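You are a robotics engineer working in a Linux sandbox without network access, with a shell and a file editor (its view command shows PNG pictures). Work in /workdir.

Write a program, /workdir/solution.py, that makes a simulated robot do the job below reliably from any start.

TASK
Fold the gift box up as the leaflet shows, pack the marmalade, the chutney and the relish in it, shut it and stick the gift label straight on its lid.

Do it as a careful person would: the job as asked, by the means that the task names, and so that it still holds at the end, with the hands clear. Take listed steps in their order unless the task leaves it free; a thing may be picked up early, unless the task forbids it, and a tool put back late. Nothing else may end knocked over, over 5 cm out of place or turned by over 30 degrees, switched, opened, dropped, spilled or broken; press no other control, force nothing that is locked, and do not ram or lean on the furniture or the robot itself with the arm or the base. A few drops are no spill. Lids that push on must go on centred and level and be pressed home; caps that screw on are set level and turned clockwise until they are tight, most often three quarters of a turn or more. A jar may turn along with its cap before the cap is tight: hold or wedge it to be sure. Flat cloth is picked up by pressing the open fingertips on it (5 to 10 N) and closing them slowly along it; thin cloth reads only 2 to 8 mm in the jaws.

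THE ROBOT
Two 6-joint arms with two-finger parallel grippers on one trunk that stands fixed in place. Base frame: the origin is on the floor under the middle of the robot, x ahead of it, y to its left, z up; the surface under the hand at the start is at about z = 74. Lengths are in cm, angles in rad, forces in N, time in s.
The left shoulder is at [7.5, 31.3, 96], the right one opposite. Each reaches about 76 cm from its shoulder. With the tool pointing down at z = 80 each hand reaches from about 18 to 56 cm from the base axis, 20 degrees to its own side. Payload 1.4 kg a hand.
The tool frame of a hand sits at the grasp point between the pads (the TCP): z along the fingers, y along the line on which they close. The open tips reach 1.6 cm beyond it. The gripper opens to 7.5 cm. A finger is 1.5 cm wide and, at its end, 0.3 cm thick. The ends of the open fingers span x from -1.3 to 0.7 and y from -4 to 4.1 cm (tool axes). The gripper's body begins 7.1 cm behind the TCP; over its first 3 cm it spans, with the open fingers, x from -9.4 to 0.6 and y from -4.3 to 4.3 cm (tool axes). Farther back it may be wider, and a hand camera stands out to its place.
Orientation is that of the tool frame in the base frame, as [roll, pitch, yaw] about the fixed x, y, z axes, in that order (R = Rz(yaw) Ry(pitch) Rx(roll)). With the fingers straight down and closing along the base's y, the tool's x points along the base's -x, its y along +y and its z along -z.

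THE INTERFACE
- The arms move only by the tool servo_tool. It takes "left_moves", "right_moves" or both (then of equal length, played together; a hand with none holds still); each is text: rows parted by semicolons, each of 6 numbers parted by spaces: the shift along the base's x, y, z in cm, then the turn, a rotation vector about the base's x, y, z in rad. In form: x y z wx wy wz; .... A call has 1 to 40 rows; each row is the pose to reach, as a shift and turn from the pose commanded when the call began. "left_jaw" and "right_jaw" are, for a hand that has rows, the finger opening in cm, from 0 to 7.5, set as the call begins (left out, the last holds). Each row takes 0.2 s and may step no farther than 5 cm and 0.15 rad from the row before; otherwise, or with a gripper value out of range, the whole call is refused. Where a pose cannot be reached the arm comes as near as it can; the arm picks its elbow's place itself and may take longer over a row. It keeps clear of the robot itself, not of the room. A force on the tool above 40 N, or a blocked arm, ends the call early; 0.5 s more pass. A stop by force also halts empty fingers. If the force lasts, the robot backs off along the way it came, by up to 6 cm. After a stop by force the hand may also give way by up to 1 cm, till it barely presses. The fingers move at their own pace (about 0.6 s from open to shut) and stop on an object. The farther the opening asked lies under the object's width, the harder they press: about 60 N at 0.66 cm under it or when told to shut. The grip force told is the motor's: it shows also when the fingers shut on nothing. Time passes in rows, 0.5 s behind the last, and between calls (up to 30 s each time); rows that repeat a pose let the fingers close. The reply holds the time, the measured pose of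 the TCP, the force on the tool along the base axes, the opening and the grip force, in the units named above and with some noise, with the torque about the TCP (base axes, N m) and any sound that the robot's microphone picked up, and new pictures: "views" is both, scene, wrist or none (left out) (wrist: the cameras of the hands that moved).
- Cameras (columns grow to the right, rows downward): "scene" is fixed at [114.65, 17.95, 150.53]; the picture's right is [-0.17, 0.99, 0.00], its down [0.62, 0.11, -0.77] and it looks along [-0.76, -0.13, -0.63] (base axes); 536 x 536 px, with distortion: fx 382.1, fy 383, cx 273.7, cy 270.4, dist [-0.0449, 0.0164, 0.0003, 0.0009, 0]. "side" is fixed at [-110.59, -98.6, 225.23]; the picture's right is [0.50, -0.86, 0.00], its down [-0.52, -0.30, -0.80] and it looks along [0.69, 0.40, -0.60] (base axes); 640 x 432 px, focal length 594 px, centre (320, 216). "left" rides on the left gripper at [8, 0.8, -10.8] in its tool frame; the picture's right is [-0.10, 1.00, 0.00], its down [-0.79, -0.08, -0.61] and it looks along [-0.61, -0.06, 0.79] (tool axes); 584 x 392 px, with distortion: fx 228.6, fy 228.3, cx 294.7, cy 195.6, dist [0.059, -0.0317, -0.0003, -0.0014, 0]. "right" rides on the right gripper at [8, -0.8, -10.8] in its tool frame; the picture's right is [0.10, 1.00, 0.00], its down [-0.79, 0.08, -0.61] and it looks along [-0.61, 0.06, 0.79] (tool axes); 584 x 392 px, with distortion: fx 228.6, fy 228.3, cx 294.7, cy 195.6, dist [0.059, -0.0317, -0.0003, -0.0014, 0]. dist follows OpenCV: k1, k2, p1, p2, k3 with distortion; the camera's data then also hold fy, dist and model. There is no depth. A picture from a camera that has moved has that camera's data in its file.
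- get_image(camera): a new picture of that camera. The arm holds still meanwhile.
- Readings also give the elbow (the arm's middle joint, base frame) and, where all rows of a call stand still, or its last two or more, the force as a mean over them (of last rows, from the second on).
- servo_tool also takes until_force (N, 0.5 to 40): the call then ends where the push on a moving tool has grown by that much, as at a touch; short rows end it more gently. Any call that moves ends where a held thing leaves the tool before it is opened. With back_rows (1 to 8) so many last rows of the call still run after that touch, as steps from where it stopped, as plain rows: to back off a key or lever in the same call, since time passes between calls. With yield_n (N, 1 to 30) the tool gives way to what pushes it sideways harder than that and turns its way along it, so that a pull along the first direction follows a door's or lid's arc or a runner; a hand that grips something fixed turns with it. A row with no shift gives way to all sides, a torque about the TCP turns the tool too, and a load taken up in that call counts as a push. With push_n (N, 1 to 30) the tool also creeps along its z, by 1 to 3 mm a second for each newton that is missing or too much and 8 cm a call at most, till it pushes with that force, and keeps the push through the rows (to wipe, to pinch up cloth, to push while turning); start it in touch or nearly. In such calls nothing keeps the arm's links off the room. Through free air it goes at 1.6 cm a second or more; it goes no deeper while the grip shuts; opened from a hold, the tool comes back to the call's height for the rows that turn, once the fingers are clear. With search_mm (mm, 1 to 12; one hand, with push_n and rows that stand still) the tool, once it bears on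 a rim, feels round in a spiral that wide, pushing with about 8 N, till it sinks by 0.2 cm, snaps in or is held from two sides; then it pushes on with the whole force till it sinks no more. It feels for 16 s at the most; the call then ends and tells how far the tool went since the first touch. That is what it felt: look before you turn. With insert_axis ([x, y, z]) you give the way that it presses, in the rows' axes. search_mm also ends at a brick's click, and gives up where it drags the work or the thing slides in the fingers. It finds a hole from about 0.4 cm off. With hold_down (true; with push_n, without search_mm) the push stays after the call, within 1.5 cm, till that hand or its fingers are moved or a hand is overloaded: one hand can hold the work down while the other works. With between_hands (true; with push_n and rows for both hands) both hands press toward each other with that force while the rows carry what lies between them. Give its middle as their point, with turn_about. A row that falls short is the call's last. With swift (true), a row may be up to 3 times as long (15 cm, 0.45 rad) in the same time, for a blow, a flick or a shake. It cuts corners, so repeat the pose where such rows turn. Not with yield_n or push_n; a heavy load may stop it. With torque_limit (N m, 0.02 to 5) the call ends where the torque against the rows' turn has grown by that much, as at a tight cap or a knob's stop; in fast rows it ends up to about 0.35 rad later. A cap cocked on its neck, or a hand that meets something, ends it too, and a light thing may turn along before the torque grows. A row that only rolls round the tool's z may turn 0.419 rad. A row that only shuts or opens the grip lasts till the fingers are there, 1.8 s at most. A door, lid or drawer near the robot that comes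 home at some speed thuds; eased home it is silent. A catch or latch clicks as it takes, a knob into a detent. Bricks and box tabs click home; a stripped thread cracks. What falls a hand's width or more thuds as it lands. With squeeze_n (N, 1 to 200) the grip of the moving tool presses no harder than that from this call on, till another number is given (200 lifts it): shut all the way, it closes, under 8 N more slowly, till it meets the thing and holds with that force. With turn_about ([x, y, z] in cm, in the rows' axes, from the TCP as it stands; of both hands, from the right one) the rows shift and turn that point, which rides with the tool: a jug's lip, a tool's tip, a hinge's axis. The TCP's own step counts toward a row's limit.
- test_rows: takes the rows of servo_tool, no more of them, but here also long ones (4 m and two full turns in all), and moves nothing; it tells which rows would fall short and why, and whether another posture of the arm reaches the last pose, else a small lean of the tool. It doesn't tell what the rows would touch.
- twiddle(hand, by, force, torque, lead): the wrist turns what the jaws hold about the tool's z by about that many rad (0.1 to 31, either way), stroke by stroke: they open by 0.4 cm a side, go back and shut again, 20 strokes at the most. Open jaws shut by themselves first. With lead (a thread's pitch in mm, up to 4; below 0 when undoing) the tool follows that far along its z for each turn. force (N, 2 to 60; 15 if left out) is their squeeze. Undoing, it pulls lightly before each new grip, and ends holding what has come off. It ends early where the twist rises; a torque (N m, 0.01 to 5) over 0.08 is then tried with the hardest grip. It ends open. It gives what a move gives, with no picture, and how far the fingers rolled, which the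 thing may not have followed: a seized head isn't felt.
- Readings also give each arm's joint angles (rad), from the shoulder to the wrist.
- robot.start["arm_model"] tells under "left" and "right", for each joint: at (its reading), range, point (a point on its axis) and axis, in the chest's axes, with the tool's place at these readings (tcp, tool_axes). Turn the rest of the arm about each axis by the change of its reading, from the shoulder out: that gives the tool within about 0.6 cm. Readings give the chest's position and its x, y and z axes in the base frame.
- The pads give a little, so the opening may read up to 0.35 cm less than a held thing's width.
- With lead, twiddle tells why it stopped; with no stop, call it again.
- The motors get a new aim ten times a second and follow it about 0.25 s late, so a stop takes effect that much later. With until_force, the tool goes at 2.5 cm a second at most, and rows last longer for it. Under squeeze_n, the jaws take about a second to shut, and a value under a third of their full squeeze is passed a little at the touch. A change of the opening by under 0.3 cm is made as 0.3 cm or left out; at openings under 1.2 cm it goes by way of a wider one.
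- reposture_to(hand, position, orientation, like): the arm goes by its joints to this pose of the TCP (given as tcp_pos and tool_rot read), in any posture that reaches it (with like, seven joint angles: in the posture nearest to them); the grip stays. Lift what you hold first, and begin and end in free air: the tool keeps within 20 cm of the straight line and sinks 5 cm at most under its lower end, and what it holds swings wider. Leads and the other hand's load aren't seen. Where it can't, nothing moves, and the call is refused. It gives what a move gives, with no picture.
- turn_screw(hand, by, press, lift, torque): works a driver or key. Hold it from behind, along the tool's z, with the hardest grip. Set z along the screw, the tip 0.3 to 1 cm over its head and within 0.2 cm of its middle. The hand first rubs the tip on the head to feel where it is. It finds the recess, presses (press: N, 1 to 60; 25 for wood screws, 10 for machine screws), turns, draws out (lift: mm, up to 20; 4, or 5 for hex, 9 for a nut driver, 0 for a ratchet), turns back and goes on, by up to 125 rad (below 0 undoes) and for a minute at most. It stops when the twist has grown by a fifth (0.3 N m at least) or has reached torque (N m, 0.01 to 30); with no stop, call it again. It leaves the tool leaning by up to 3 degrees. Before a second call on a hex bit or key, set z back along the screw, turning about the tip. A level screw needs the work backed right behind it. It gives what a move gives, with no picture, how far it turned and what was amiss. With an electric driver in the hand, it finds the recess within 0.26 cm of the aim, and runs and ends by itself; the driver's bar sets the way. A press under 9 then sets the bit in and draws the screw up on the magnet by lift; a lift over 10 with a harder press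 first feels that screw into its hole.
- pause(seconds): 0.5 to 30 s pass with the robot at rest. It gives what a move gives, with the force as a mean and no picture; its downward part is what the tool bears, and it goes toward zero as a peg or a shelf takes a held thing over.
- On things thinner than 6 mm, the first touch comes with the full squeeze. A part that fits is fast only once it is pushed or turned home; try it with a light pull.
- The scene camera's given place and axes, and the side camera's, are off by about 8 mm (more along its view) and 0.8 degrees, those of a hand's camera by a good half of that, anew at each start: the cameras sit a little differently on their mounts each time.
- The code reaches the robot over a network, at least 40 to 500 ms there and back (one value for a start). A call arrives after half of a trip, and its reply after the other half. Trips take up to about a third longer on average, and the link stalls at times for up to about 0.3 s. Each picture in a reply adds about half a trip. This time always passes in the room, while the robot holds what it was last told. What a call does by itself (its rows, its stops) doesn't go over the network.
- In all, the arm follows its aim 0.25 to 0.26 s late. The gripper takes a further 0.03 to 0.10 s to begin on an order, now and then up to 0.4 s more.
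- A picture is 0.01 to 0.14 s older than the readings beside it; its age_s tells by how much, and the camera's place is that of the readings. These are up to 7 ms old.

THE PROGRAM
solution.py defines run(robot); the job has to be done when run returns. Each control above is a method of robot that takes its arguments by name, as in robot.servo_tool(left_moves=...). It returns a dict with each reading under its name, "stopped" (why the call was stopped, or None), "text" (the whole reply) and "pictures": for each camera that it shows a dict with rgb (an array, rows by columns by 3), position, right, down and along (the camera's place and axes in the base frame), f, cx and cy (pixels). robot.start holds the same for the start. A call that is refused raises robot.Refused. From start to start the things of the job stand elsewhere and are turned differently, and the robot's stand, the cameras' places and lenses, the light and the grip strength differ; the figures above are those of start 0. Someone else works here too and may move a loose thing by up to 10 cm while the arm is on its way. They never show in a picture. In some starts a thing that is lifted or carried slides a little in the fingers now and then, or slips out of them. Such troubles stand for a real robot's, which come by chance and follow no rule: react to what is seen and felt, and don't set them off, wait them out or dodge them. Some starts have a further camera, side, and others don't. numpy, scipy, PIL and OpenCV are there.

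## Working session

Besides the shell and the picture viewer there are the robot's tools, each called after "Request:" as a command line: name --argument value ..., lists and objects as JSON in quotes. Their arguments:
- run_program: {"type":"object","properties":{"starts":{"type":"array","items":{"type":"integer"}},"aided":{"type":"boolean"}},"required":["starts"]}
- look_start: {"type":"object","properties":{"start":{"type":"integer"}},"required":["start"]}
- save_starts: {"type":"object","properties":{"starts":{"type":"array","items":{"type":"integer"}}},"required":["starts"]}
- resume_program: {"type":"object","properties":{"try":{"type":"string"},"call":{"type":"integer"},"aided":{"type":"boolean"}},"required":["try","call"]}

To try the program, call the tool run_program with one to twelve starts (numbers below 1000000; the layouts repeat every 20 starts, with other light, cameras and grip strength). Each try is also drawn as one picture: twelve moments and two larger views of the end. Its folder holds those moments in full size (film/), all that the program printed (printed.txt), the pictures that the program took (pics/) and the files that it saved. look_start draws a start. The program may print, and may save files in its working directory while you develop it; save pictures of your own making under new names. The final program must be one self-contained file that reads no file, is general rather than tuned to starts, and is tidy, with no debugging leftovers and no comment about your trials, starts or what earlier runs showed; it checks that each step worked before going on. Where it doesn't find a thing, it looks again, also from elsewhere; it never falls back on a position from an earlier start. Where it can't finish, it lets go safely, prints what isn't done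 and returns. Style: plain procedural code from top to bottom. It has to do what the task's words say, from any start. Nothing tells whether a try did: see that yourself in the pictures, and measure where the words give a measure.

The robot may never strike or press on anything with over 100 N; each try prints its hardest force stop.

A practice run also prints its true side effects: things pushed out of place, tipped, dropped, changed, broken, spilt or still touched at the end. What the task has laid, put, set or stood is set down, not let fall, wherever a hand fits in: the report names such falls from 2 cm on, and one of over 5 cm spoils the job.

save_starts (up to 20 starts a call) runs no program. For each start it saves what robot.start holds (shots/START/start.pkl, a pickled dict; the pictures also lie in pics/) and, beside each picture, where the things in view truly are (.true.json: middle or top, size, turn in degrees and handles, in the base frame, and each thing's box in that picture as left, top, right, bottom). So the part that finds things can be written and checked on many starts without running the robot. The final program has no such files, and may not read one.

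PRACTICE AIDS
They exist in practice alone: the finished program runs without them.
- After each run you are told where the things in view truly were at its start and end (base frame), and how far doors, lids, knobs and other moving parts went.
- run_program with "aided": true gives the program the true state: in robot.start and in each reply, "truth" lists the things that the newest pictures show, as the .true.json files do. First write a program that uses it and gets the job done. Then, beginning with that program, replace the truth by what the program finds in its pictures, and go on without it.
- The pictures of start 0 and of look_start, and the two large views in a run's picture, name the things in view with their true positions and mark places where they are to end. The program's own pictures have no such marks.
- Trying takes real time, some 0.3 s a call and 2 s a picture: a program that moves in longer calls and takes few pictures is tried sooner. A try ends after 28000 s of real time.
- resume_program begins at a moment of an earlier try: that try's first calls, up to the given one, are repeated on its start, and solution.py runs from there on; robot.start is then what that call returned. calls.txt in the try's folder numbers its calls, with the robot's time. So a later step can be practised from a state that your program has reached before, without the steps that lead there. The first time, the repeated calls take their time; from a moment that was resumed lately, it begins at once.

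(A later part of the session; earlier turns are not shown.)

```bash
cd /workdir && cat src/h_pack.py src/i_shut.py src/j_label.py
```

```text
# ---------------------------------------------------------------- packing

IN_JAR = np.array([-0.2, 0, 0.5])


def jar_plan(hand, name, lean, spot=None):
    """Steps that reach down over a jar where it stands, or else on a spot of the box's floor, and their cost."""
    block = S['blocks'].pop(name)
    top = apply(S['box'], [*spot, CARD + JAR_HEIGHT]) if spot else block.pose[:3, 3]
    wide, rise = (5.2 + 0.5 * (spot is None), 7) if in_box(top) else (7.5, 4)
    plans = [[Step(placed(R, top + height * EZ, IN_JAR), wide) for height in (rise, 0.5, -1.3)] for R in turn(EZ, np.arange(0, 360, 10) * DEG) @ turn(EY, -lean * DEG) @ DOWN]
    rolls = ik(hand, np.array([where(hand)] + [steps[0].pose for steps in plans]))[0][:, 5]
    try:
        return best_plans(hand, plans, 0.004 * lean + 0.02 * abs(rolls[1:] - rolls[0]), 'move a jar')[0]
    finally:
        S['blocks'][name] = block


def holds_jar(hand):
    return abs(opening(hand) - 2 * JAR_RADIUS + 0.2) < 0.4


def set_jar_down(hand, steps):
    move({hand: [step._replace(jaw=0) for step in steps[1:]] + [Step(steps[-1].pose, 0, -2.5 * EZ)]}, pace=0.7); probe(hand, 'put')
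    S[hand]['laden'] = False
    check(holds_jar(hand), 'the jar has slipped from the hand')
    move({hand: [Step(steps[-1].pose)]}, rest=0)
    set_jaw(hand, steps[-1].jaw, 1)
    move({hand: steps[1::-1]}, rest=0)


def pack_jar(hand, name, spot):
    """Takes a jar and stands it on a spot of the box's floor; if it can't get there, it is put back. The hand leans alike at both ends of the way."""
    if S['robot']:
        seek_jar(hand, name)
    OFF.append(1)  # dbg
    lean = cheapest((0, 12, 24, 32, 38, 45), partial(jar_plan, hand, name), partial(jar_plan, hand, name, spot=spot))
    OFF.pop()  # dbg
    take = jar_plan(hand, name, lean)[0]
    travel({hand: take})
    S['blocks'][name] = jar_block(ZERO)
    try:
        move({hand: take[1:]})
        set_jaw(hand, 0, 1, squeeze_n=200); probe(hand, 'jar')
        check(holds_jar(hand), 'the %s is not in the hand' % name)
        S[hand]['laden'] = True
        move({hand: [Step(shift(6 * EZ) @ take[-1].pose)]}, rest=0)
        for _ in range(3):
            put = jar_plan(hand, name, lean, spot)[0]
            carry(hand, put, ZERO)
            if box_unmoved([hand]):
                break
            survey([other(hand)])
        set_jar_down(hand, put)
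    finally:
        if S[hand]['laden'] and holds_jar(hand):
            carry(hand, take, ZERO)
            set_jar_down(hand, take)
        note_jar(name, apply(where(hand), IN_JAR)[:2])


# ---------------------------------------------------------------- shutting the lid

ON_LID = ('lid', 'tuck', 'left wing', 'right wing')
BEHIND = [(6.7, y) for y in (0, 2, 4, 6)]


def side_grip(hand, stance, depth, jaw, folds):
    """The step in which the fingers reach over the crease of the lid's wing."""
    place, lean, flip = stance
    frame = crease(hand + ' wing', folds)
    return Step(placed(across(frame, -90, lean, flip), apply(frame, [-depth, place, 0]), TIP), jaw, ZERO, TIP, folds, ON_LID)


def side_stances(hand):
    return [(-SIDE[hand] * place, SIDE[hand] * lean, flip) for place in (6.2, 7.2) for lean in range(-56, 57, 8) for flip in (1, -1)]


def take_lid(hand):
    """Reaches past a flat wing, sets the lid upright and grips it; gives the step to let go."""
    def plan(stance, depth):
        return [side_grip(hand, stance, reach, 5.5, {'lid': angle}) for reach, angle in [(-7, S['folds']['lid']), (depth, S['folds']['lid']), (depth, 0), (-7, 0)]]
    choices = [(stance, depth) for stance in side_stances(hand) for depth in (1.3, 1.8, 2.4) if abs(stance[1]) < 25 * depth]
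    steps = best_plans(hand, [plan(*choice) for choice in choices], [0.008 * abs(stance[1]) - 0.2 * depth for stance, depth in choices], 'take the lid')[0][0]
    approach({hand: steps})
    move({hand: steps[1:3]})
    set_jaw(hand, 0, 1, squeeze_n=40); probe(hand, 'lid')
    S['folds']['lid'] = 0
    check(opening(hand) > 0.08, 'the lid is not in the hand')
    return steps[3]


def against_grip(hand, steps, **options):
    """Takes a hand through steps while the other one, if it grips the lid, takes up its push."""
    grip = S[other(hand)]['goal']
    move({hand: steps, other(hand): [grip._replace(force=-step.force * busy(other(hand)), point=apply(inv(grip.pose) @ step.pose, step.point)) for step in steps]}, **options)


def clamp_wing(hand):
    """One finger takes a wing round its crease till it and the lid lie between the fingers, which press them together; gives the step to let go."""
    name, jaw, radius = hand + ' wing', 6.5, 4
    frame, rest = crease(name), S['folds'][name]

    def plan(place, lean, flip):
        nail = NAIL + flip * (jaw / 2 + 0.15) * EY

        def step(angle, gap=0, out=0):
            force = frame[:3, :3] @ folded(angle) @ EZ * resistance(name, angle) / radius
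            return Step(placed(across(frame, -90, lean, flip), apply(frame, folded(angle) @ [radius + out, place, -0.4 - gap]), nail), jaw, force, nail, {name: angle}, () if gap else ON_LID)
        return ([step(rest, 2.5, 3 * (rest < 60)), step(rest, 2)] + [step(angle) for angle in np.linspace(rest, 128, 8)]
                + [side_grip(hand, (place, lean, flip), depth, wide, {name: 175}) for depth, wide in [(2.5, jaw), (-3, 4.5)]])
    choices = side_stances(hand)
    steps = best_plans(hand, [plan(*stance) for stance in choices], [0.004 * abs(stance[1]) for stance in choices], 'fold its wing')[0][0]
    approach({hand: steps})
    against_grip(hand, steps[1:-1], pace=0.5)
    set_jaw(hand, 0, 1, squeeze_n=25); probe(hand, 'clamp')
    check(opening(hand) > 0.4, 'the wing is not folded onto the lid')
    S['folds'][name] = 175
    return steps[-1]


def leave_lid(hand, step):
    set_jaw(hand, step.jaw, 1, squeeze_n=200)
    move({hand: [step]}, rest=0)
    S['folds'][hand + ' wing'] = min(S['folds'][hand + ' wing'], 102)


def crease_flaps(hand):
    """Creases the wings so sharply that they go into the box by themselves, and the flap so that it will still press on the front wall. One hand always holds the lid."""
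    helper, flat = other(hand), S['folds'][hand + ' wing'] < 15
    away = (take_lid if flat else clamp_wing)(hand)
    if flat or S['folds'][helper + ' wing'] < 90:
        helper_away = clamp_wing(helper)
        if flat:
            leave_lid(hand, away)
            away = clamp_wing(hand)
        leave_lid(helper, helper_away)
    if S['folds']['tuck'] < 48:
        push_held(helper, 'tuck', 120, [(27.3, place * SIDE[helper]) for place in (-1, 2, 5)], against_grip)
    leave_lid(hand, away)


def shut_lid(hand):
    """One fingertip bends the flap in while the other bears on the lid; so they lead the flap in behind the front wall, and the second one presses the lid home. The other hand stands behind the box."""
    lid, tuck, radius = S['folds']['lid'], S['folds']['tuck'], 3.6

    def plan(place, lean, flip, reach, early):
        span = -reach * EX - folded(115) @ [radius, 0, -CARD / 2] - CARD / 2 * EZ
        jaw, slant = np.linalg.norm(span), 140 + np.arctan2(span[2], span[0]) / DEG

        def on_flap(angle, bend, tilt, extra=0, gap=0):
            frame, point = crease('tuck', {'lid': angle}), pad_end(lean, flip, -jaw / 2)
            push = (resistance('tuck', bend) / radius + extra) * folded(bend) @ EZ
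            push[2] = resistance('lid', angle) / 11
            tip = apply(frame, folded(bend) @ [radius, place, -CARD / 2 - gap])
            return Step(placed(across(frame, tilt - 90 - angle, lean, flip), tip, point), jaw, frame[:3, :3] @ push, point, {'lid': angle, 'tuck': bend}, () if gap else ON_LID)

        def on_lid(angle, wide, tilt, down, gap=0):
            frame, point = crease('tuck', {'lid': angle}), pad_end(lean, flip, wide / 2)
            tip = apply(frame, [-reach, place, -CARD / 2 - gap])
            return Step(placed(across(frame, tilt - 90 - angle, lean, flip), tip, point), wide, -down * EZ, point, {'lid': angle, 'tuck': 100}, ON_LID + ('front',))
        ready = max(lid, 48)
        return ([on_flap(lid, tuck, slant - early, gap=2.5)] + [on_flap(*part) for part in np.linspace([lid, tuck, slant - early], [max(lid, 42), max(tuck, 85), slant], 5)]
                + [on_flap(angle, bend, slant + (angle - 50) / 2, extra) for angle, bend, extra in [(ready, 115, 0), (ready, 115, 2.5), (max(lid, 57), 115, 2.5), (65, 114, 2), (71, 107, 0)]]
                + [on_lid(73, jaw + 1.3, slant + 5, 2), on_lid(76, 7.2, 12, 3), on_lid(91, 7.2, 8, 4), on_lid(91, 7.2, 8, 8), on_lid(91, 7.2, 8, 0, 3)])
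    choices = [(*stance, reach, early) for stance in stances((-2, 0, 2), 39) for reach in (3, 4.4) for early in (0, 20)]
    steps = best_plans(hand, [plan(*choice) for choice in choices], [0.01 * abs(choice[1] + 26 * SIDE[hand]) for choice in choices], 'shut the lid')[0][0]
    approach({hand: steps})
    move({hand: steps[1:6]}, pace=0.7, rest=0); show(hand)
    S['folds'].update(steps[5].folds)
    hold_for(hand, [(steps[5:], 0)], BEHIND, 0, 4.3)
    move({hand: steps[6:8]}, pace=0.5); show(hand)
    move({hand: steps[8:11]}, pace=0.5, rest=0); show(hand)
    play(hand, steps[11:-1], pace=0.5); show(hand)
    move({hand: steps[-1:]}, rest=0)
    S['folds'].update(lid=91, tuck=90)


def press_lid(hand):
    start, forth, _ = push_plan(hand, 'lid', 91, lambda _: ((21.5, 0), {}))
    approach({hand: [start] + forth})
    move({hand: forth + [forth[-1]._replace(force=-8 * EZ)]}, pace=0.5); show(hand)
    S['folds'].update(lid=91, tuck=90)


# ---------------------------------------------------------------- the label

LABEL_SEAT = np.array([0.15, -2.2, 6.62])
PEEL_EDGE = pose(turn(EZ, np.pi), [-1.5, 0, 0])
NO_SLIP = np.eye(4)
NIPS = [(lean, flip) for lean in range(-40, 41, 10) for flip in (1, -1)]  # how the fingers may lie on the label


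def label_grip(label, stance, jaw, out=0, up=0, back=0):
    """The step in which the fingers reach over the near end of a label."""
    tilt, lean, flip = stance
    frame = label @ PEEL_EDGE
    tip = apply(frame, [out, 0, up] + (1.1 + back) * folded(tilt) @ EZ)
    return Step(placed(across(frame, tilt, lean, flip), tip, pad_end(lean, flip, 0)), jaw, touch=ON_LID)


def seek_label(hand):
    for away in ([-2, 0, 18], [-4, 0, 32], [-2, 0, 18], [2, 0, 20]):
        label = S['blocks']['feeder'].pose
        views = [look_at(hand, label[:3, 3], away)]
        label, fit = find_label(views, label); log('label', fit, label[:3, 3] - TRUTH['gift label']['centre'] if TRUTH else '', (heading(label) / DEG - TRUTH['gift label']['yaw'] + 90) % 360 - 180 if TRUTH else '')
        if fit > 0.5:
            return note_label(label)
        label, fit = find_feeder(views)
        if fit > 0.5:
            note_label(label)
    raise Trouble('the label is not to be found')


def taking_plan(hand, nip):
    """Steps that grip the label's free end and peel it off the feeder, and their cost."""
    def plan(tilt):
        grip, jaw = partial(label_grip, S['blocks']['feeder'].pose, (tilt, *nip)), 1.7 + 5.5 * np.cos(tilt * DEG)
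        return [grip(jaw, back=4), grip(jaw, back=np.interp(tilt, [-60, -38], [0, -0.4])), grip(0, -0.5, 3), grip(0, -1.5, 8)]
    tilts = np.array([-38, -45, -53, -60, -68])
    return best_plans(hand, [plan(tilt) for tilt in tilts], 0.0008 * (tilts + 75) ** 2 + 0.012 * abs(nip[0]), 'take the label')[0]


def laying_plan(hand, nip, slip=NO_SLIP):
    """Steps that set the label's far end on the lid, lay it down and let go of it, and their cost."""
    def plan(tilt):
        grip, slopes = partial(label_grip, S['box'] @ shift(LABEL_SEAT) @ inv(slip), (tilt, *nip)), np.array([1, 1, 0.5, 0]) * (90 + tilt) * DEG
        return [grip(0, 5.75 * (np.cos(a) - 1), 5.75 * np.sin(a) + up) for a, up in zip(slopes, (3.5, 0, 0, 0))] + [grip(1, up=0.3), grip(1, up=0.3, out=4)]
    tilts = range(-73, -37, 7)
    return best_plans(hand, [plan(tilt) for tilt in tilts], [0.01 * tilt for tilt in tilts], 'lay the label')[0]


def label_slip(hand, nip):
    """How the label has slid in the fingers, if the other hand's camera plainly shows that it has."""
    meant, helper = where(hand) @ inv(label_grip(np.eye(4), (-90, *nip), 0).pose), other(hand)
    view = look_at(helper, meant[:3, 3], S['box'][:3, :3] @ [4, 2 * SIDE[helper], 20])
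    off, fit = find_label([view._replace(pose=inv(meant) @ view.pose)], np.eye(4)); log('hover', off[:2, 3], heading(off) / DEG, fit, apply(inv(meant), TRUTH['gift label']['centre']) if TRUTH else '')
    return off if fit > 0.5 and (abs(heading(off)) > 6 * DEG or abs(off[1, 3]) > 1.4) else NO_SLIP


def press_label(hand, steps):
    """The other hand presses the label on while this one lets go of it, and then all over."""
    helper = other(hand)
    holds, spare = presses(helper, LABEL_SEAT[:2] + [[0.8, 0], [2.2, 1.2 * SIDE[helper]]], [], 8, LABEL_SEAT[2])
    room = np.min([arms_slack(bodies(helper, holds), bodies(hand, step)) for step in steps], 0)
    astray = np.linalg.norm(apply(holds.pose, NAIL) - apply(S['box'], LABEL_SEAT), axis=1)
    best = np.argmin(tightness(spare) + 3 * tightness(room / 3) + 0.7 * holds.pose[:, 2, 2] + 0.3 * astray)
    T = holds.pose[best]; say('press', helper, min(spare[best], room[best]), Step(T))
    if room[best] < (-1.3 if S['robot'] else -0.5):
        raise Trouble('the hands have no room side by side')
    travel({helper: [Step(shift(2 * EZ) @ T)]})
    move({helper: [Step(T), Step(T, force=holds.force)]}, pace=0.5); probe(helper, 'press')
    S[hand]['laden'] = False
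    move({hand: steps}, pace=0.4); label_now('free')
    park(hand)
    dabs = [Step(T), Step(shift(1.8 * EZ) @ T)]
    for x, y in [(2.8, -1.7), (2.8, 1.7), (0, 1.7), (0, -1.7), (-2.8, -1.7), (-2.8, 1.7)]:
        at = placed(T[:3, :3], apply(S['box'], LABEL_SEAT + [x, y, 0.3]), NAIL)
        dabs += [Step(shift(1.8 * EZ) @ at), Step(at)] + [Step(at, force=holds.force)] * 2 + [Step(at), Step(shift(1.8 * EZ) @ at)]
    move({helper: dabs}); label_now('done')


def move_label(hand):
    if S['robot']:
        seek_label(hand)
    OFF.append(1)  # dbg
    nip = cheapest(NIPS, partial(taking_plan, hand), partial(laying_plan, hand))
    OFF.pop(); log('nip', nip)  # dbg
    take, lay = taking_plan(hand, nip)[0], laying_plan(hand, nip)[0]
    travel({hand: take})
    move({hand: take[1:2]}, pace=0.6); probe(hand, 'at')
    set_jaw(hand, 0, 1, squeeze_n=200); probe(hand, 'shut')
    gap, S[hand]['laden'] = opening(hand), True
    move({hand: take[2:]}, pace=0.5); probe(hand, 'peeled')
    check(gap + opening(hand) > 0.015, 'the label is not in the hand')
    carry(hand, lay[:1], 6 * EZ); label_now('above')
    slip = label_slip(hand, nip) if S['robot'] else NO_SLIP
    if slip is not NO_SLIP or not box_unmoved(SIDE):
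        survey([other(hand)])
        lay = laying_plan(hand, nip, slip)[0]
        carry(hand, lay[:1], 6 * EZ)
    move({hand: lay[:4]}, pace=0.4); probe(hand, 'laid'); label_now('laid')
    press_label(hand, lay[4:])


def label_on_lid():
    """The label's pose against its place on the lid, if the last survey shows it there."""
    seat = S['box'] @ shift(LABEL_SEAT)
    label, fit = find_label([view for view in S['views'] if view.name in SIDE], seat); log('labelled', fit, inbox(label[:3, 3]), heading(inv(S['box']) @ label) / DEG)
    return inv(seat) @ label if fit > 0.3 else None
```

```bash
cd /workdir && cat src/k_job.py src/z_dbg.py; cat dev/h.py
```

```text
# ---------------------------------------------------------------- finding room for each job

# What a hand does, with which further arguments, and where the box (x, y, degrees) stands well for the left hand to do it, and what that hand had best be able to do there next.
Job = namedtuple('Job', 'do hand args home then', defaults=(park,))
PLACES = np.mgrid[24:51:2, -24:25:3, -48:49:8].reshape(3, -1).T


def either(do, home, *args):
    return [Job(do, hand, args, home) for hand in SIDE]


def rehearse(caution, *actions):
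    """Tells whether there is room for some actions, by going through them in thought."""
    real = dict(S)
    S.update(deepcopy({key: real[key] for key in ('left', 'right', 'folds', 'blocks', 'tries')}), robot=None, caution=caution)
    try:
        for action in actions:
            action()
        return True
    except Trouble as trouble:
        real['why'] = str(trouble)  # dbg
        return False
    finally:
        S.clear()
        S.update(real)


def recall(job):
    """A job that has failed several times is not tried again with the same hand and the box in the same place."""
    places = [box for key, box in S['tries'] if key == job[:3]]
    S['retry'] = len(places)
    if sum(np.less(apart(box, S['box']), (3, 0.15)).all() for box in places) >= S['patience']:
        raise Trouble('a step fails again and again')


def actions(job):
    return partial(recall, job), partial(job.do, job.hand, *job.args), survey, partial(job.then, job.hand)


def box_room(poses, changes=None):
    """How far the card is from the things about it, for a stack of poses of the box."""
    rims = [apply(frame, np.c_[corners, 0 * corners[:, 0]]) for name, frame in panel_frames({**(changes or {}), 'box': np.eye(4)}).items() for corners in [edge_samples(PANELS[name].corners, 2.5, 0, 0)[0]]]
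    points = apply(poses, np.concatenate(rims))
    return np.min([block_distance(block, points).min(-1) for name, block in [*S['blocks'].items(), (None, TRUNK[0])] if name not in JARS or not packed(name)], 0)


def relocate(hand, target):
    if locked(hand) and S['folds']['lid'] < 20:
        carry_box(hand, target)
    else:
        slide_box(target)


def find_place(jobs, room, caution, count):
    """A way to move the box to where one of the jobs can be done; so many of the places with that much room are gone through."""
    here = np.array([*S['box'][:2, 3], heading(S['box']) / DEG])
    places, least = PLACES, min(room / 1.5, box_room(S['box'][None])[0] - 0.2)
    for part in (1, 0.5, 0.25, 0.75, 0.1):
        x, y, yaw = (here + part * (places - here)).T
        places = places[box_room(pose(turn(EZ, yaw * DEG), np.c_[x, y, 0 * x + TABLE])) > (room if part == 1 else least)]

    def distance(place):
        return np.linalg.norm((places - place) * [1.2, 0.5, 0.25], axis=1)
    hands = sorted(SIDE, key=locked, reverse=True)[:max(1, sum(map(locked, SIDE)))]
    costs = np.array([distance(np.multiply(job.home, [1, SIDE[job.hand], SIDE[job.hand]])) + 0.4 * distance(here) for job in jobs])
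    for n in range(min(count, costs.size)):
        row, column = np.unravel_index(costs.argmin(), costs.shape)
        job, target = jobs[row], on_table(*places[column] * [1, 1, DEG])
        costs[row] += 20 * np.exp(-distance(places[column]) / 2)
        if rehearse(caution, partial(note_box, target), survey, *actions(job)):
            for hand in hands:
                if rehearse(0, partial(relocate, hand, target)):
                    note('move %s c%.1f n%d' % (places[column], caution, n))
                    return partial(relocate, hand, target)


def next_action(ranks):
    """One of the jobs, or else a move of the box to where one can be done; a later rank of jobs is a last resort."""
    for jobs in filter(None, ranks):
        for job in jobs:
            if rehearse(0, *actions(job)):
                note('%s %s %s' % (job.do.__name__, job.hand[0], short(job.args[0]) if job.args else ''))
                recall(job)
                return job[:3], actions(job)[1]
        log('no room:', S['why'])
        if action := find_place(jobs, 1.5, 0.8, 20) or find_place(jobs, 1.2, 0.1, 50) or find_place(jobs, 0.5, 0, 100):
            return jobs[0][:2], action


def work(ranks):
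    """Takes one step toward getting a job done, and looks at the outcome. If no step is to be found, it looks again and will try what has failed before."""
    if found := next_action(ranks):
        key, action = found
        S['tries'].append((key, S['box']))
        check(sum(key == tried for tried, _ in S['tries']) < 14, 'a step has failed again and again')
        try:
            action()
        except Trouble as trouble:
            note('TROUBLE %s' % trouble)
            for hand in SIDE:
                S[hand]['laden'] = False
    else:
        S['patience'] += 3
        if S['patience'] > 13 or not S['robot']:
            raise Trouble('there is no room on the table to go on')
    survey()


# ---------------------------------------------------------------- the job

def tried(do):
    return any(key[0] == do and len(key) > 2 for key, _ in S['tries'])


def wall_jobs():
    folds, jobs = S['folds'], []
    if folds['front'] < 9 + 7 * tried(sweep_over):
        jobs += either(pinch_up, (41, 2, 5), 'front', (-6, -3, 3, 6))
    elif S['most']['front'] < 62:
        jobs += either(sweep_over, (42, 0, -5), 'front', (-6, -3, 3, 6), 148)
    if folds['back'] < 15 and folds['tuck'] < 10 + 6 * tried(raise_back):
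        jobs += either(pinch_up, (33, 0, 30), 'tuck', (-5.5, -3, 0, 3, 5.5))
    elif folds['back'] < 15:
        jobs += either(raise_back, (33, 0, 30))
    elif S['most']['back'] < 52:
        jobs += either(push_back_wall, (38, 0, 15)) + either(raise_back, (33, 0, 30))
    return jobs


def ear_jobs():
    """On walls that are held upright, an ear that stands out would keep its side from being raised."""
    ears = [(hand, hand + ear) for hand in SIDE if not locked(hand) and S['folds'][hand + ' outer'] <= 24 for ear in (' front ear', ' back ear')]
    return [Job(fold_ear, hand, (name,), (40, 0, 0)) for hand, name in ears if S['most'][name] < 72 or S['folds'][name] < 62 + 14 * locked(other(hand))]


def side_jobs():
    """A side is raised only if there is a place where it can be closed, for it is in the way of closing the other one."""
    sides = [hand for hand in SIDE if not locked(hand)]
    closing = {hand: Job(close_side, hand, (), (39, -6, 4) if len(sides) == 2 else (42, -4, -3)) for hand in sides}
    raising = [Job(raise_side if roll(hand) < 42 else pull_side_up, hand, (), (41, -8, -3)) for hand in sides if S['folds'][hand + ' outer'] <= 24]
    yield [closing[hand] for hand in sides if S['folds'][hand + ' outer'] > 24]
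    yield [job._replace(then=close_side) for job in raising]
    yield [job for job in raising if rehearse(0, partial(note_fold, job.hand + ' outer', 82), partial(work, [[closing[job.hand]]]))]


def fold_box():
    while jobs := [Job(pinch_up, hand, (hand + ' inner', (-1, 0, 1)), (34, 0, 0)) for hand in SIDE if roll(hand) < 9 and S['folds']['back'] + S['folds']['front'] < 20]:
        work([jobs])
    while not all(map(locked, SIDE)):
        if jobs := wall_jobs() or ear_jobs():
            work([jobs])
        else:
            work(side_jobs())


def pack_jars():
    for name, spot in zip(JARS, [(1.7, -4.7), (-0.7, 0), (1.7, 4.7)]):
        while not packed(name):
            work([either(pack_jar, (38, 3, 0), name, spot)])
            if S['robot']:
                seen, fit = find_jar(S['views'][:2], name, S['blocks'][name].pose[:2, 3], 3); log('seat', name, fit, inbox(seen[:3, 3]), inbox(TRUTH[name]['centre']) if name in TRUTH else '')
                if fit > 0.5:
                    note_jar(name, seen[:2, 3])


def shut_box():
    while not shut():
        folds = S['folds']
        if folds['lid'] > 62 and folds['tuck'] > 85:
            work([either(press_lid, (38, 0, 0))])
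        elif folds['tuck'] < 48 or min(folds['left wing'], folds['right wing']) < 90:
            work([either(crease_flaps, (38, 0, 0))])
        else:
            work([either(shut_lid, (40, 0, 0))])


def label_box():
    while (label := label_on_lid()) is None:
        work([either(move_label, (42, 0, -18))])
    shut_box()
    check(abs(heading(label)) < 8 * DEG, 'the label lies askew')


def run(robot):
    stages = [(find_things, 'finding the things'), (fold_box, 'folding the box'), (pack_jars, 'packing the jars'), (shut_box, 'shutting the box'), (label_box, 'sticking the label on straight')]
    begin(robot)
    try:
        while stages:
            stages[0][0]()
            del stages[0]
    except (Trouble, robot.Refused) as trouble:
        print('Not done: %s (%s).' % (', '.join(name for _, name in stages), trouble))
    for hand in SIDE:
        with suppress(Trouble, robot.Refused):
            park(hand)


import pickle, os, time
np.set_printoptions(precision=2, suppress=True, linewidth=200)
TRUTH = {}; CALLS = [0]; REAL = {}; OFF = []; NOTES = []
LONG = {'front wall': 'front', 'back wall': 'back', 'tuck flap': 'tuck', 'lid': 'lid'}
for _s in SIDE: LONG.update({_s + ' front ear': _s + ' front ear', _s + ' back ear': _s + ' back ear', _s + ' outer wall': _s + ' outer', _s + ' wall top': _s + ' top', _s + ' inner wall': _s + ' inner', _s + ' lid wing': _s + ' wing'})
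def short(n): return n if ' ' not in n else ''.join(w[0] for w in n.split())
def log(*a):
    if S['robot'] and not OFF: print(CALLS[0], *a, file=open('log.txt', 'a'))
    elif S.get('verbose'): print(*a)
def note(t):
    NOTES.append(t); log('##' if t[0] == ' ' or not S['robot'] else '## %.0fs' % S['reply']['time_s'], t)
class Spy:
    def __init__(self, robot): self.r = robot; self.start = robot.start; self.Refused = robot.Refused
    def __getattr__(self, k):
        def f(**kw):
            t0 = time.time(); r = getattr(self.r, k)(**kw); CALLS[0] += 1; REAL.setdefault(kw.get('camera', k), []).append(time.time() - t0)
            for t in r.get('truth', []) if r.get('pictures') else []: TRUTH[t['name']] = dict(t, call=CALLS[0])
            for l in r['text'].split('\n'):
                if any(w in l for w in ('out of reach', 'sound', 'heard', 'click', 'thud')) and 'can: row 1 (' not in l: log('!!', l[:170])
            if r.get('stopped') and 'held thing' not in r['stopped']: log('!! stopped', r['stopped'][8:75], *[np.array(r[h + '_joint angles']) for h in SIDE if h in r['stopped']])
            return r
        return f
def save_state(name):
    pickle.dump(({k: v for k, v in S.items() if k not in ('robot', 'reply', 'left', 'right', 'blocks', 'tries', 'views')}, {h: dict(S[h], goal=tuple(S[h]['goal'])) for h in SIDE}, {k: tuple(b) for k, b in S['blocks'].items()}, CALLS[0]), open(name + '.pkl', 'wb'))
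def load_state(robot, path):
    a, arms, blocks, CALLS[0] = pickle.load(open('/workdir/runs/' + path + '.pkl', 'rb'))
    if '/c' in path: CALLS[0] = int(path.split('/c')[1])
    S.update(a, tries=[], patience=4, views=[], robot=None, verbose=0); S['blocks'] = {k: Block(*b) for k, b in blocks.items()}
    for h in SIDE: S[h] = dict({'clicked': S['folds'][h + ' outer'] > 75}, **arms[h]); set_goal(h, Step(*arms[h]['goal']))
    if robot: S.update(robot=Spy(robot), reply=robot.start)
def true_folds(since, T=TRUTH): return {LONG[n[9:]]: t['now'] for n, t in T.items() if 'now' in t and t['call'] > since}
def true_box(T=TRUTH):
    b = T['gift box']; yaw = (b['yaw'] + 90) * DEG
    d = [(np.arctan2(t['axis'][1], t['axis'][0]) - yaw + np.pi / 4) % (np.pi / 2) - np.pi / 4 for n, t in T.items() if 'wall' in n and t['call'] == b['call']]
    return on_table(*b['centre'][:2], yaw + np.mean(d + [0]))
def state_text(box, folds, was_box, was):
    d = inv(was_box) @ box
    return '%.0f %.0f %.0f (%.1f %.1f %.0f) ' % (*box[:2, 3], heading(box) / DEG, *d[:2, 3], heading(d) / DEG) + ' '.join('%s=%.0f(%.0f)' % (short(n), a, was[n]) for n, a in sorted(folds.items()) if abs(a - was[n]) > 3.5)
def tracked(state, fit):
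    folds = dict(zip(NAMES[1:], state[3:])); T = on_table(*state[:3] * [1, 1, DEG]); text = ''
    if 'gift box' in TRUTH:
        got = true_folds(CALLS[0] - 3); d = inv(true_box()) @ T
        for sd in SIDE:
            if sd + ' top' in got and sd + ' inner' in got and abs(got[sd + ' top'] - folds[sd + ' top']) < 25: got[sd + ' inner'] += got.pop(sd + ' top') - folds[sd + ' top']
        text = ' '.join('%s=%.0f' % (short(n), a) for n, a in got.items() if abs(a - folds[n]) > 5) + (' tilt %s' % TRUTH['gift box']['tilt'] if TRUTH['gift box']['tilt'] > 1 else '')
        if np.abs(d[:2, 3]).max() > .3 or abs(heading(d)) > DEG: text += ' off %.1f %.1f %.1f' % (*d[:2, 3], heading(d) / DEG)
    note('  > q%.2f ' % fit + state_text(T, folds, S['box'], S['folds']) + (' TRUE ' + text if text else ''))
    if S['reply']['time_s'] > LIMIT or max(sum(n.startswith(w) for n in NOTES) for w in ('shut_lid', 'press_lid', 'move_label', 'crease')) > 3: raise KeyboardInterrupt
_survey = survey
def survey(hands=tuple(SIDE)):
    _survey(hands)
    if S['robot'] and len(hands) == 2: save_state('c%d' % (CALLS[0] - 2 - len(S['cameras'])))
LIMIT = 2000


def inbox(p): return apply(inv(S['box']), p)
def descr(step):
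    T = inv(S['box']) @ step.pose
    return '(%.1f %.1f %.1f z%+.0f%+.0f%+.0f x%+.0f%+.0f%+.0f)' % (*apply(T, TIP), *T[:3, 2] * 9, *T[:3, 0] * 9)
def say(tag, hand, spare, *steps): log(' ', tag, hand[0], '%.2f' % spare, *[descr(s) for s in steps])
def why(hand, step, alone=True):
    q, m = ik(hand, step.pose); a = body(hand, q, step.jaw); q2 = q + give(hand, q, step.force, step.point); b = body(hand, q2, step.jaw)
    o = {'limit%s' % q.round(1): (20 * (min(m, (q2 - Q_LOW).min(), (Q_HIGH - q2).min()) - .05) - S['caution'], 0), 'arms': (min(arms_gap(a, S[other(hand)]['body'][0]) - 1.5, arms_gap(b, S[other(hand)]['body'][1]) - 2.5), 0)}
    def put(k, g): o[k] = (g.min(), g.argmin())
    put('table', a[:, 2] - TABLE + .6 * ON_FINGER - RADII - MARGINS)
    for k, bl in S['blocks'].items(): put(k, block_distance(bl, a) - RADII - MARGINS - S['caution'])
    for k, f in panel_frames(step.folds).items(): put(k, panel_distance(k, f, a) + 9 * (k in step.touch) * ON_FINGER - RADII - MARGINS)
    put('trunk', np.min([block_distance(bl, p) for bl in TRUNK for p in (a, b)], 0) - RADII - .8 - S['caution'])
    if alone: del o['arms']
    k = min(o, key=lambda k: o[k][0]); return '%s#%d %.2f' % (k, o[k][1], o[k][0])
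def chosen(hand, plans, spares, costs, purpose):
    if not (S['robot'] and not OFF or S.get('verbose')): return
    steps, spare = plans[costs.argmin()], spares[:, costs.argmin()]
    say(purpose, hand, spare.min(), steps[1], steps[len(steps) // 2], steps[-3])
    if spare.min() < -0.4 and S.get('verbose'):
        full = np.array([[slack(hand, s, True) for s in p] for p in plans])
        for k in np.argsort(-full.min(1))[:2]: print('    step', full[k].argmin(), descr(plans[k][full[k].argmin()]), why(hand, plans[k][full[k].argmin()]))
    elif spare.min() < 0.1: log('  tight: step', spare.argmin(), 'of', len(steps), why(hand, steps[spare.argmin()]))
def probe(hand, tag=''):
    if not S['robot']: return
    r = S['reply']; g = S[hand]['goal']
    log('   ', tag, 'at', inbox(apply(where(hand), g.point)), 'lag', S['box'][:3, :3].T @ lag(hand), 'rot', (S['box'][:3, :3].T @ logrot(g.pose[:3, :3] @ where(hand)[:3, :3].T) / DEG).round(0), 'F', (S['box'][:3, :3].T @ r[hand + '_wrist_force']).round(0), 'gap', opening(hand), r[hand + '_finger_force'])
def show(hand):
    if not S['robot']: return
    probe(hand); S['tag'] = 'show'; look('scene'); S['tag'] = None
    if TRUTH: log('     ', state_text(true_box(), true_folds(CALLS[0] - 1), S['box'], S['folds']), 'tilt', TRUTH['gift box']['tilt'])
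def label_now(tag):
    if not S['robot']: return
    S['tag'] = 'show'; look('scene'); S['tag'] = None
    if TRUTH: t = TRUTH['gift label']; log(tag, CALLS[0] - t['call'], apply(inv(true_box()), t['centre']), t['yaw'] - TRUTH['gift box']['yaw'], t['tilt'], t['foot_top_z'])
_look = look
def look(name):
    v = _look(name); enc = lambda a: cv2.imencode('.png', a.astype(np.uint8), [cv2.IMWRITE_PNG_COMPRESSION, 1])[1]
    import sys
    pickle.dump(dict(view=(enc(v.rgb), v.pose, v.lens, v.dist, v.name, enc(v.clear)), call=CALLS[0], tag=S.get('tag') or sys._getframe(1).f_code.co_name, box=S['box'], folds=dict(S['folds']), q={h: true_angles(h) for h in SIDE}, gaps={h: opening(h) for h in SIDE},
                     blocks={k: tuple(b) for k, b in S['blocks'].items()}, note=NOTES[-1:], truth={n: t for n, t in TRUTH.items() if t['call'] == CALLS[0]}), open('views.pkl', 'ab'))
    return v
def wrapped(job):
    t0 = time.time()
    try: job()
    except (Trouble, KeyboardInterrupt) as e: print('GAVE UP', e, [n for n in NOTES if n[0] != ' '][-2:])
    except Exception as e:
        import traceback; traceback.print_exc(file=open('log.txt', 'a')); print('CRASH', repr(e)[:100], traceback.extract_tb(e.__traceback__)[-1][1:3])
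    print('real %.0f cpu %.0f jobs %d' % (time.time() - t0, time.process_time(), len([n for n in NOTES if n[0] != ' '])))
    log({k: (len(v), round(sum(v))) for k, v in REAL.items()})
whole_run = run
def main():
    for step in (fold_box, pack_jars, shut_box, label_box): step()
def scratch(robot, job):
    for t in robot.start.get('truth', []): TRUTH[t['name']] = dict(t, call=0)
    wrapped(lambda: job(Spy(robot)))
def resume(robot, job):
    load_state(robot, FROM); wrapped(job)
```

```bash
cd /workdir && cat src/f_track.py
```

```text
# ---------------------------------------------------------------- following the card
# A state of the card: x, y, the base's turn and each further panel's fold, in degrees.

NAMES = list(PANELS)
STATE = ['x', 'y'] + NAMES


def card_marks():
    """Points on the edges and points within the panels: the panel's number, the place, the way out of the panel and the number of the crease that it lies on, if any."""
    edges, faces = [], []
    for k, (name, panel) in enumerate(PANELS.items()):
        points, normals = edge_samples(panel.corners, 0.9, 1, 0.4)
        kin = [j for j, near in enumerate(PANELS) if near == panel.parent or PANELS[near].parent == name]
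        creases = np.max([max(j, k) * (outside(PANELS[NAMES[j]].corners, points + 0.2 * normals) < 0) for j in kin], 0)
        edges += [(k, *points[n], CARD / 2, *normals[n], 0, j) for n, j in enumerate(creases) if n % 2 or not j]
        faces += [(k, *point, CARD / 2, 0, 0, 0, 0) for depth in (0.7, 2.5) for point in (points - depth * normals)[creases == 0][::2] if outside(panel.corners, point) < -0.6]
    return np.array(edges), np.array(faces)


EDGE_MARKS, FACE_MARKS = card_marks()


def edge_marks(states):
    """The marks on cut edges and on creases that are folded."""
    folds = np.abs(states[:, 2 + EDGE_MARKS[:, 7].astype(int)]).max(0)
    return EDGE_MARKS[(EDGE_MARKS[:, 7] == 0) | (folds > 45)]


def card_cues(view):
    """For each pixel, how much it is card, and how plain an edge of the card is there, as a tensor over the edge's direction."""
    rgb, red = hues(view)
    card = likeness(view, 'card')
    shades = np.dstack([np.clip(red, 0.2, 0.6) / 0.02, np.log(rgb[..., 0] + 25) / 0.05])
    dx, dy = (cv2.Sobel(shades, -1, 1 - k, k) / 8 for k in (0, 1))
    tensor = np.dstack([(dx * dx).sum(2), 2 * (dx * dy).sum(2), (dy * dy).sum(2)])
    tensor *= ((cv2.dilate(card, np.ones((5, 5))) > 0) / (tensor[..., 0] + tensor[..., 2] + 2))[..., None]
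    return np.dstack([card, tensor - [0.2, 0, 0.2]]).astype(np.float32) * view.clear[..., None]


def state_frames(states):
    frames = {'base': pose(turn(EZ, states[:, 2] * DEG), states[:, :3] * [1, 1, 0] + TABLE * EZ)}
    for name, angles in zip(NAMES[1:], states.T[3:]):
        panel = PANELS[name]
        frames[name] = frames[panel.parent] @ placed(turn([panel.out[1], -panel.out[0], 0], angles * DEG), panel.hinge, panel.hinge)
    return np.stack(list(frames.values()), 1)


def place_marks(frames, marks, eye):
    """Where the marks lie on the faces that are turned to an eye, the ways out of the panels and the faces' normals."""
    own = frames[:, marks[:, 0].astype(int), :3]
    points, out = (np.einsum('kpij,pj->kpi', own[..., :3], part) for part in (marks[:, 1:4], marks[:, 4:7]))
    facing = own[..., 2] * np.sign(((eye - points - own[..., 3]) * own[..., 2]).sum(2, keepdims=True))
    return points + own[..., 3] + facing * CARD / 2, out, facing


def across_edges(view, points, out, facing):
    """The marks' pixels, and the ways in the picture that lead straight out over their edges."""
    pixels = project(view, points)
    along = project(view, points + 0.1 * np.cross(facing, out)) - pixels
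    return pixels, along[..., ::-1] * [-1, 1] / np.sqrt((along ** 2).sum(-1, keepdims=True) + 0.003)


def in_sight(frames, marks, points, out, eye):
    """Which marks an eye sees as edges, and which of them lie on the outline of the whole card."""
    seen, outermost = np.ones((2, *points.shape[:2]), bool)
    for panel, back in zip(PANELS.values(), np.linalg.inv(frames).swapaxes(0, 1)):
        far, near = apply(back, points + 0.25 * out), apply(back, eye[None])
        above, eye_above = far[..., 2:] - CARD / 2, near[..., 2:] - CARD / 2
        passing = outside(panel.corners, far + (near - far) * above / (above - eye_above + 1e-9)) > 0
        seen &= passing | (above * np.sign(eye_above) > -0.1)[..., 0]
        outermost &= passing
    return outermost | seen & (marks[:, 7] == 0), outermost


def agreement(sights, states, panels=NAMES, edges=True, alike=False):
    """How well each of the states puts some panels where the pictures show card and edges of card."""
    frames, numbers = state_frames(states), [NAMES.index(name) for name in panels]
    on_edges, on_faces = (marks[np.isin(marks[:, 0], numbers)] for marks in (edge_marks(states), FACE_MARKS))
    total, own = np.zeros(len(states)), slice(1 if alike else None)
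    for view, cues in sights:
        eye = view.pose[:3, 3]
        points, _, facing = place_marks(frames, on_faces, eye)
        pixels, breadth = project(view, points), np.minimum(2 * (facing * unit(eye - points)).sum(2), 0.5)
        total += (breadth * np.minimum(sample(cues, pixels)[..., 0], not edges) * in_picture(view, pixels) + np.minimum(points[..., 2] - TABLE - 0.2, 0)).sum(1)
        if edges:
            marks = place_marks(frames, on_edges, eye)
            pixels, ways = across_edges(view, *marks)
            plain = (sample(cues, pixels)[..., 1:] * ways[..., [0, 0, 1]] * ways[..., [0, 1, 1]]).sum(2)
            total += (plain * in_picture(view, pixels) * in_sight(frames[own], on_edges, marks[0][own], marks[1][own], eye)[0]).sum(1)
    return total


def varied(state, names, changes):
    states = np.tile(state, (len(changes) + 1, 1))
    states[1:, [STATE.index(name) for name in names]] += changes
    return states


def seek_pose(sights, state, sizes, reach=1, **options):
    for size in sizes:
        states = varied(state, STATE[:3], size * np.mgrid[(slice(-reach, reach + 1),) * 3].reshape(3, -1).T * [1, 1, 2.5])
        state = states[agreement(sights, states, alike=True, **options).argmax()]
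    return state


def seek_folds(sights, state, expected, guesses):
    for name in filter(lambda name: 'top' not in name and not fast(name), NAMES[1:]):
        flaps = [flap for flap in NAMES if PANELS[flap].parent == name and not PANELS[flap].out @ PANELS[name].out]
        creases, angles = [name], np.arange(-60, 181 if 'inner' in name else 140, 20 / panel_length(name))[:, None]
        if 'inner' in name:
            creases, angles = [name, PANELS[name].parent], angles * [1, 0] + np.interp(angles, [45, 180], [0, 90]) * [-1, 1]
        states = varied(state, creases, angles - [state[STATE.index(crease)] for crease in creases])
        strange = np.abs(states - np.clip(states, *np.sort(guesses, 0)[[0, -1]]))
        doubt = 0.5 * np.log1p(((states - expected) / 10) ** 2) + np.clip(0.2 * strange - 3, 0, 10)
        state = states[np.argmax(agreement(sights, states, [name] + flaps) - doubt[:, 3:].sum(1))]
    return state


def edge_offsets(view, pixels, ways, reach):
    """How far out from each pixel the card's red ends, and how plainly, up to 1."""
    steps = np.arange(-2 * reach, 2 * reach + 0.1, 0.5)
    red = np.clip(sample(hues(view)[1], pixels[:, None] + steps[:, None] * ways[:, None]), 0.1, 0.55)
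    middles = steps[1:-1]
    falls = np.maximum(red[:, :-2] - red[:, 2:], 0)
    peaks = middles[(falls * np.exp(-0.5 * (middles / reach) ** 2)).argmax(1)]
    falls = (falls * (np.abs(middles - peaks[:, None]) < 1.2)) ** 2 + 1e-9
    return falls @ middles / falls.sum(1), np.clip(np.sqrt(falls.max(1)) / 0.04 - 1, 0, 1) * in_picture(view, pixels) * sample(view.clear, pixels[None])[0]


def refine_card(views, state, guess, reaches=(3, 2.5, 2, 1.5, 1.5)):
    """Fits a state and the cameras' poses closely to the card's edges; gives it, the share of the edges in sight that were found, and those poses."""
    first, count, tweaks = np.where(np.abs(guess - state) < 15, guess, state), len(state), np.zeros((len(views), 6))
    doubts = np.ravel([[0.12] * 3 + [0.25 * DEG] * 3 if view.name in SIDE else [0.12] * 3 + [0.03 * DEG] * 3 for view in views])
    edges = edge_marks(state[None])
    for reach in reaches:
        frames, rows, misses, shares = state_frames(varied(state, STATE, 0.02 * np.eye(count))), [], [], []
        for k, view in enumerate(views):
            view = view._replace(pose=nudge(view.pose, tweaks[k]))
            marks = place_marks(frames, edges, view.pose[:3, 3])
            pixels, ways = across_edges(view, *marks)
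            slopes = np.zeros((count + tweaks.size, len(edges), 2))
            slopes[:count] = (pixels[1:] - pixels[0]) / 0.02
            slopes[count + 6 * k:][:6] = [(project(view._replace(pose=nudge(view.pose, step)), marks[0][0]) - pixels[0]) / 1e-4 for step in 1e-4 * np.eye(6)]
            (seen,), (outermost,) = in_sight(frames[:1], edges, marks[0][:1], marks[1][:1], view.pose[:3, 3]) & (np.ptp(marks[2], axis=0).max(1) < 0.5)
            offsets, plain = edge_offsets(view, pixels[0], ways[0], reach)
            weights = seen * plain / (1 + (3 * offsets / reach) ** 2)
            rows.append(((slopes * ways[0]).sum(2) * np.sqrt(weights)).T)
            misses.append(offsets * np.sqrt(weights))
            shares.append([weights @ outermost, (outermost * in_picture(view, pixels[0]) * sample(view.clear, pixels[:1])[0]).sum() + 1])
        flat = (np.abs(state) < 3) & (np.arange(count) > 2) & ((reach < 2) | (np.abs(guess) < 3))
        spreads = np.r_[np.where(flat | list(map(fast, STATE)), 0.5, 15), doubts]
        wanted = np.r_[first * ~flat - state, -tweaks.ravel()]
        change = np.linalg.lstsq(np.concatenate(rows + [np.diag(1 / spreads)]), np.concatenate(misses + [wanted / spreads]), rcond=None)[0]
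        state, tweaks = state + change[:count], tweaks + change[count:].reshape(-1, 6)
    return state, np.divide(*np.sum(shares, 0)), [nudge(view.pose, tweak) for view, tweak in zip(views, tweaks)]


def fit_card(views, guesses):
    """The state of the card that the views show, sought from each guess in turn till one fits well, and how well it fits."""
    cues = list(map(card_cues, views))
    rough, coarse = ([(view, cv2.GaussianBlur(cue, (0, 0), blur)) for view, cue in zip(views, cues)] for blur in (4, 1.6))
    found = []
    for moved in (0.6, 3, 0):
        for guess in guesses:
            state = seek_pose(rough, seek_pose(rough, guess, [3], 4, edges=False), [1.5, 1.5, 0.7], edges=False) if moved > 1 else guess
            state = seek_folds(coarse, seek_pose(coarse, state, [0.6] * bool(moved), 2), guess, guesses)
            found.append(refine_card(views, seek_folds(coarse, seek_pose(coarse, state, [0.5, 0.25]), guess, guesses), guess)[:2])
            if found[-1][1] > 0.55:
                return found[-1]
    return max(found, key=lambda one: one[1])


def card_state():
    return np.array([*S['box'][:2, 3], heading(S['box']) / DEG] + [S['folds'][name] for name in NAMES[1:]], float)


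def note_box(T):
    """The jars in the box go along with it."""
    for name in filter(packed, JARS):
        S['blocks'][name] = jar_block(apply(T @ inv(S['box']), S['blocks'][name].pose[:3, 3]))
    S['box'] = T


def track(views, least):
    """Takes the box's pose and its folds from the views, if they fit at least so well."""
    state, fit = fit_card(views, [card_state(), S['seen']])
    tracked(state, fit)
    if fit > least:
        note_box(on_table(*state[:3] * [1, 1, DEG]))
        S['folds'].update(zip(NAMES[1:], state[3:]))
        S['folds'].update(dict.fromkeys([*filter(fast, NAMES), *(side + ' outer' for side in filter(locked, SIDE)), *['lid', 'tuck'] * shut()], 90))
        S.update(seen=card_state(), views=views, most={name: max(S['most'][name], S['folds'][name]) for name in NAMES})
    return fit > least


def turn_cameras(hands, points, offset):
    """Takes hands to places near an offset from the box, mirrored for the right hand, from which their cameras see some points."""
    for hand in hands:
        let_go(hand)
    steps, goals = {}, {hand: S[hand]['goal'] for hand in hands}
    for hand in hands:
        steps[hand] = viewpoint(hand, points, S['box'][:3, 3] + np.multiply(offset, [1, SIDE[hand], 1]))
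        set_goal(hand, steps[hand])
    for hand in hands:
        set_goal(hand, goals[hand])
    travel({hand: [steps[hand]] for hand in hands})


def survey(hands=tuple(SIDE)):
    """Looks how the box stands and how far each crease is folded, from other places too if need be. A hand that holds the box leaves it last."""
    if not S['robot']:
        return travel({hand: [parked(hand)] for hand in hands})
    rims = place_marks(state_frames(card_state()[None]), EDGE_MARKS[EDGE_MARKS[:, 7] == 0][::4], ZERO)[0][0]
    for *offset, least in [(-6, 19, 30, 0.37), (4, 14, 34, 0.34), (-10, 26, 36, 0.3), (0, 24, 28, 0.26)]:
        last = [hand for hand in hands if S[hand]['holding']] or list(filter(busy, hands))
        try:
            for some in filter(None, [[hand for hand in hands if hand not in last], last]):
                turn_cameras(some, rims, offset)
        except Trouble as trouble:
            note('TROUBLE in survey %s' % trouble)
            for hand in last:
                let_go(hand)
            continue
        for hand in hands:
            anchor(hand)
        if track([look(name) for name in [*hands, *S['cameras']]], least):
            return
    raise Trouble('the box is not to be made out')


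def box_unmoved(hands):
    """Tells from a glance whether the box is where it is thought to be; if so, the hands make up for the little that they are off until they travel again."""
    if not S['robot']:
        return True
    views = [look(name) for name in [*hands, *S['cameras']][:3]]
    state, fit, cameras = refine_card(views, card_state(), card_state(), (6, 4, 3, 2, 1.5))
    errors = [S['box'] @ inv(on_table(*state[:3] * [1, 1, DEG])) @ camera @ inv(view.pose) for view, camera in zip(views, cameras)]
    slips = {hand: (error @ where(hand) - where(hand))[:3, 3] * [1, 1, 0] for hand, error in zip(hands, errors)}
    log('glance %.2f' % fit, *[slip[:2] for slip in slips.values()])
    if fit < 0.22 or np.abs(list(slips.values())).max() > 1:
        return False
    for hand in hands:
        S[hand]['base'] = shift(0.85 * slips[hand]) @ S[hand]['base']
    return True


def approach(plans):
    travel(plans)
    check(box_unmoved(plans), 'the box has been moved')
```

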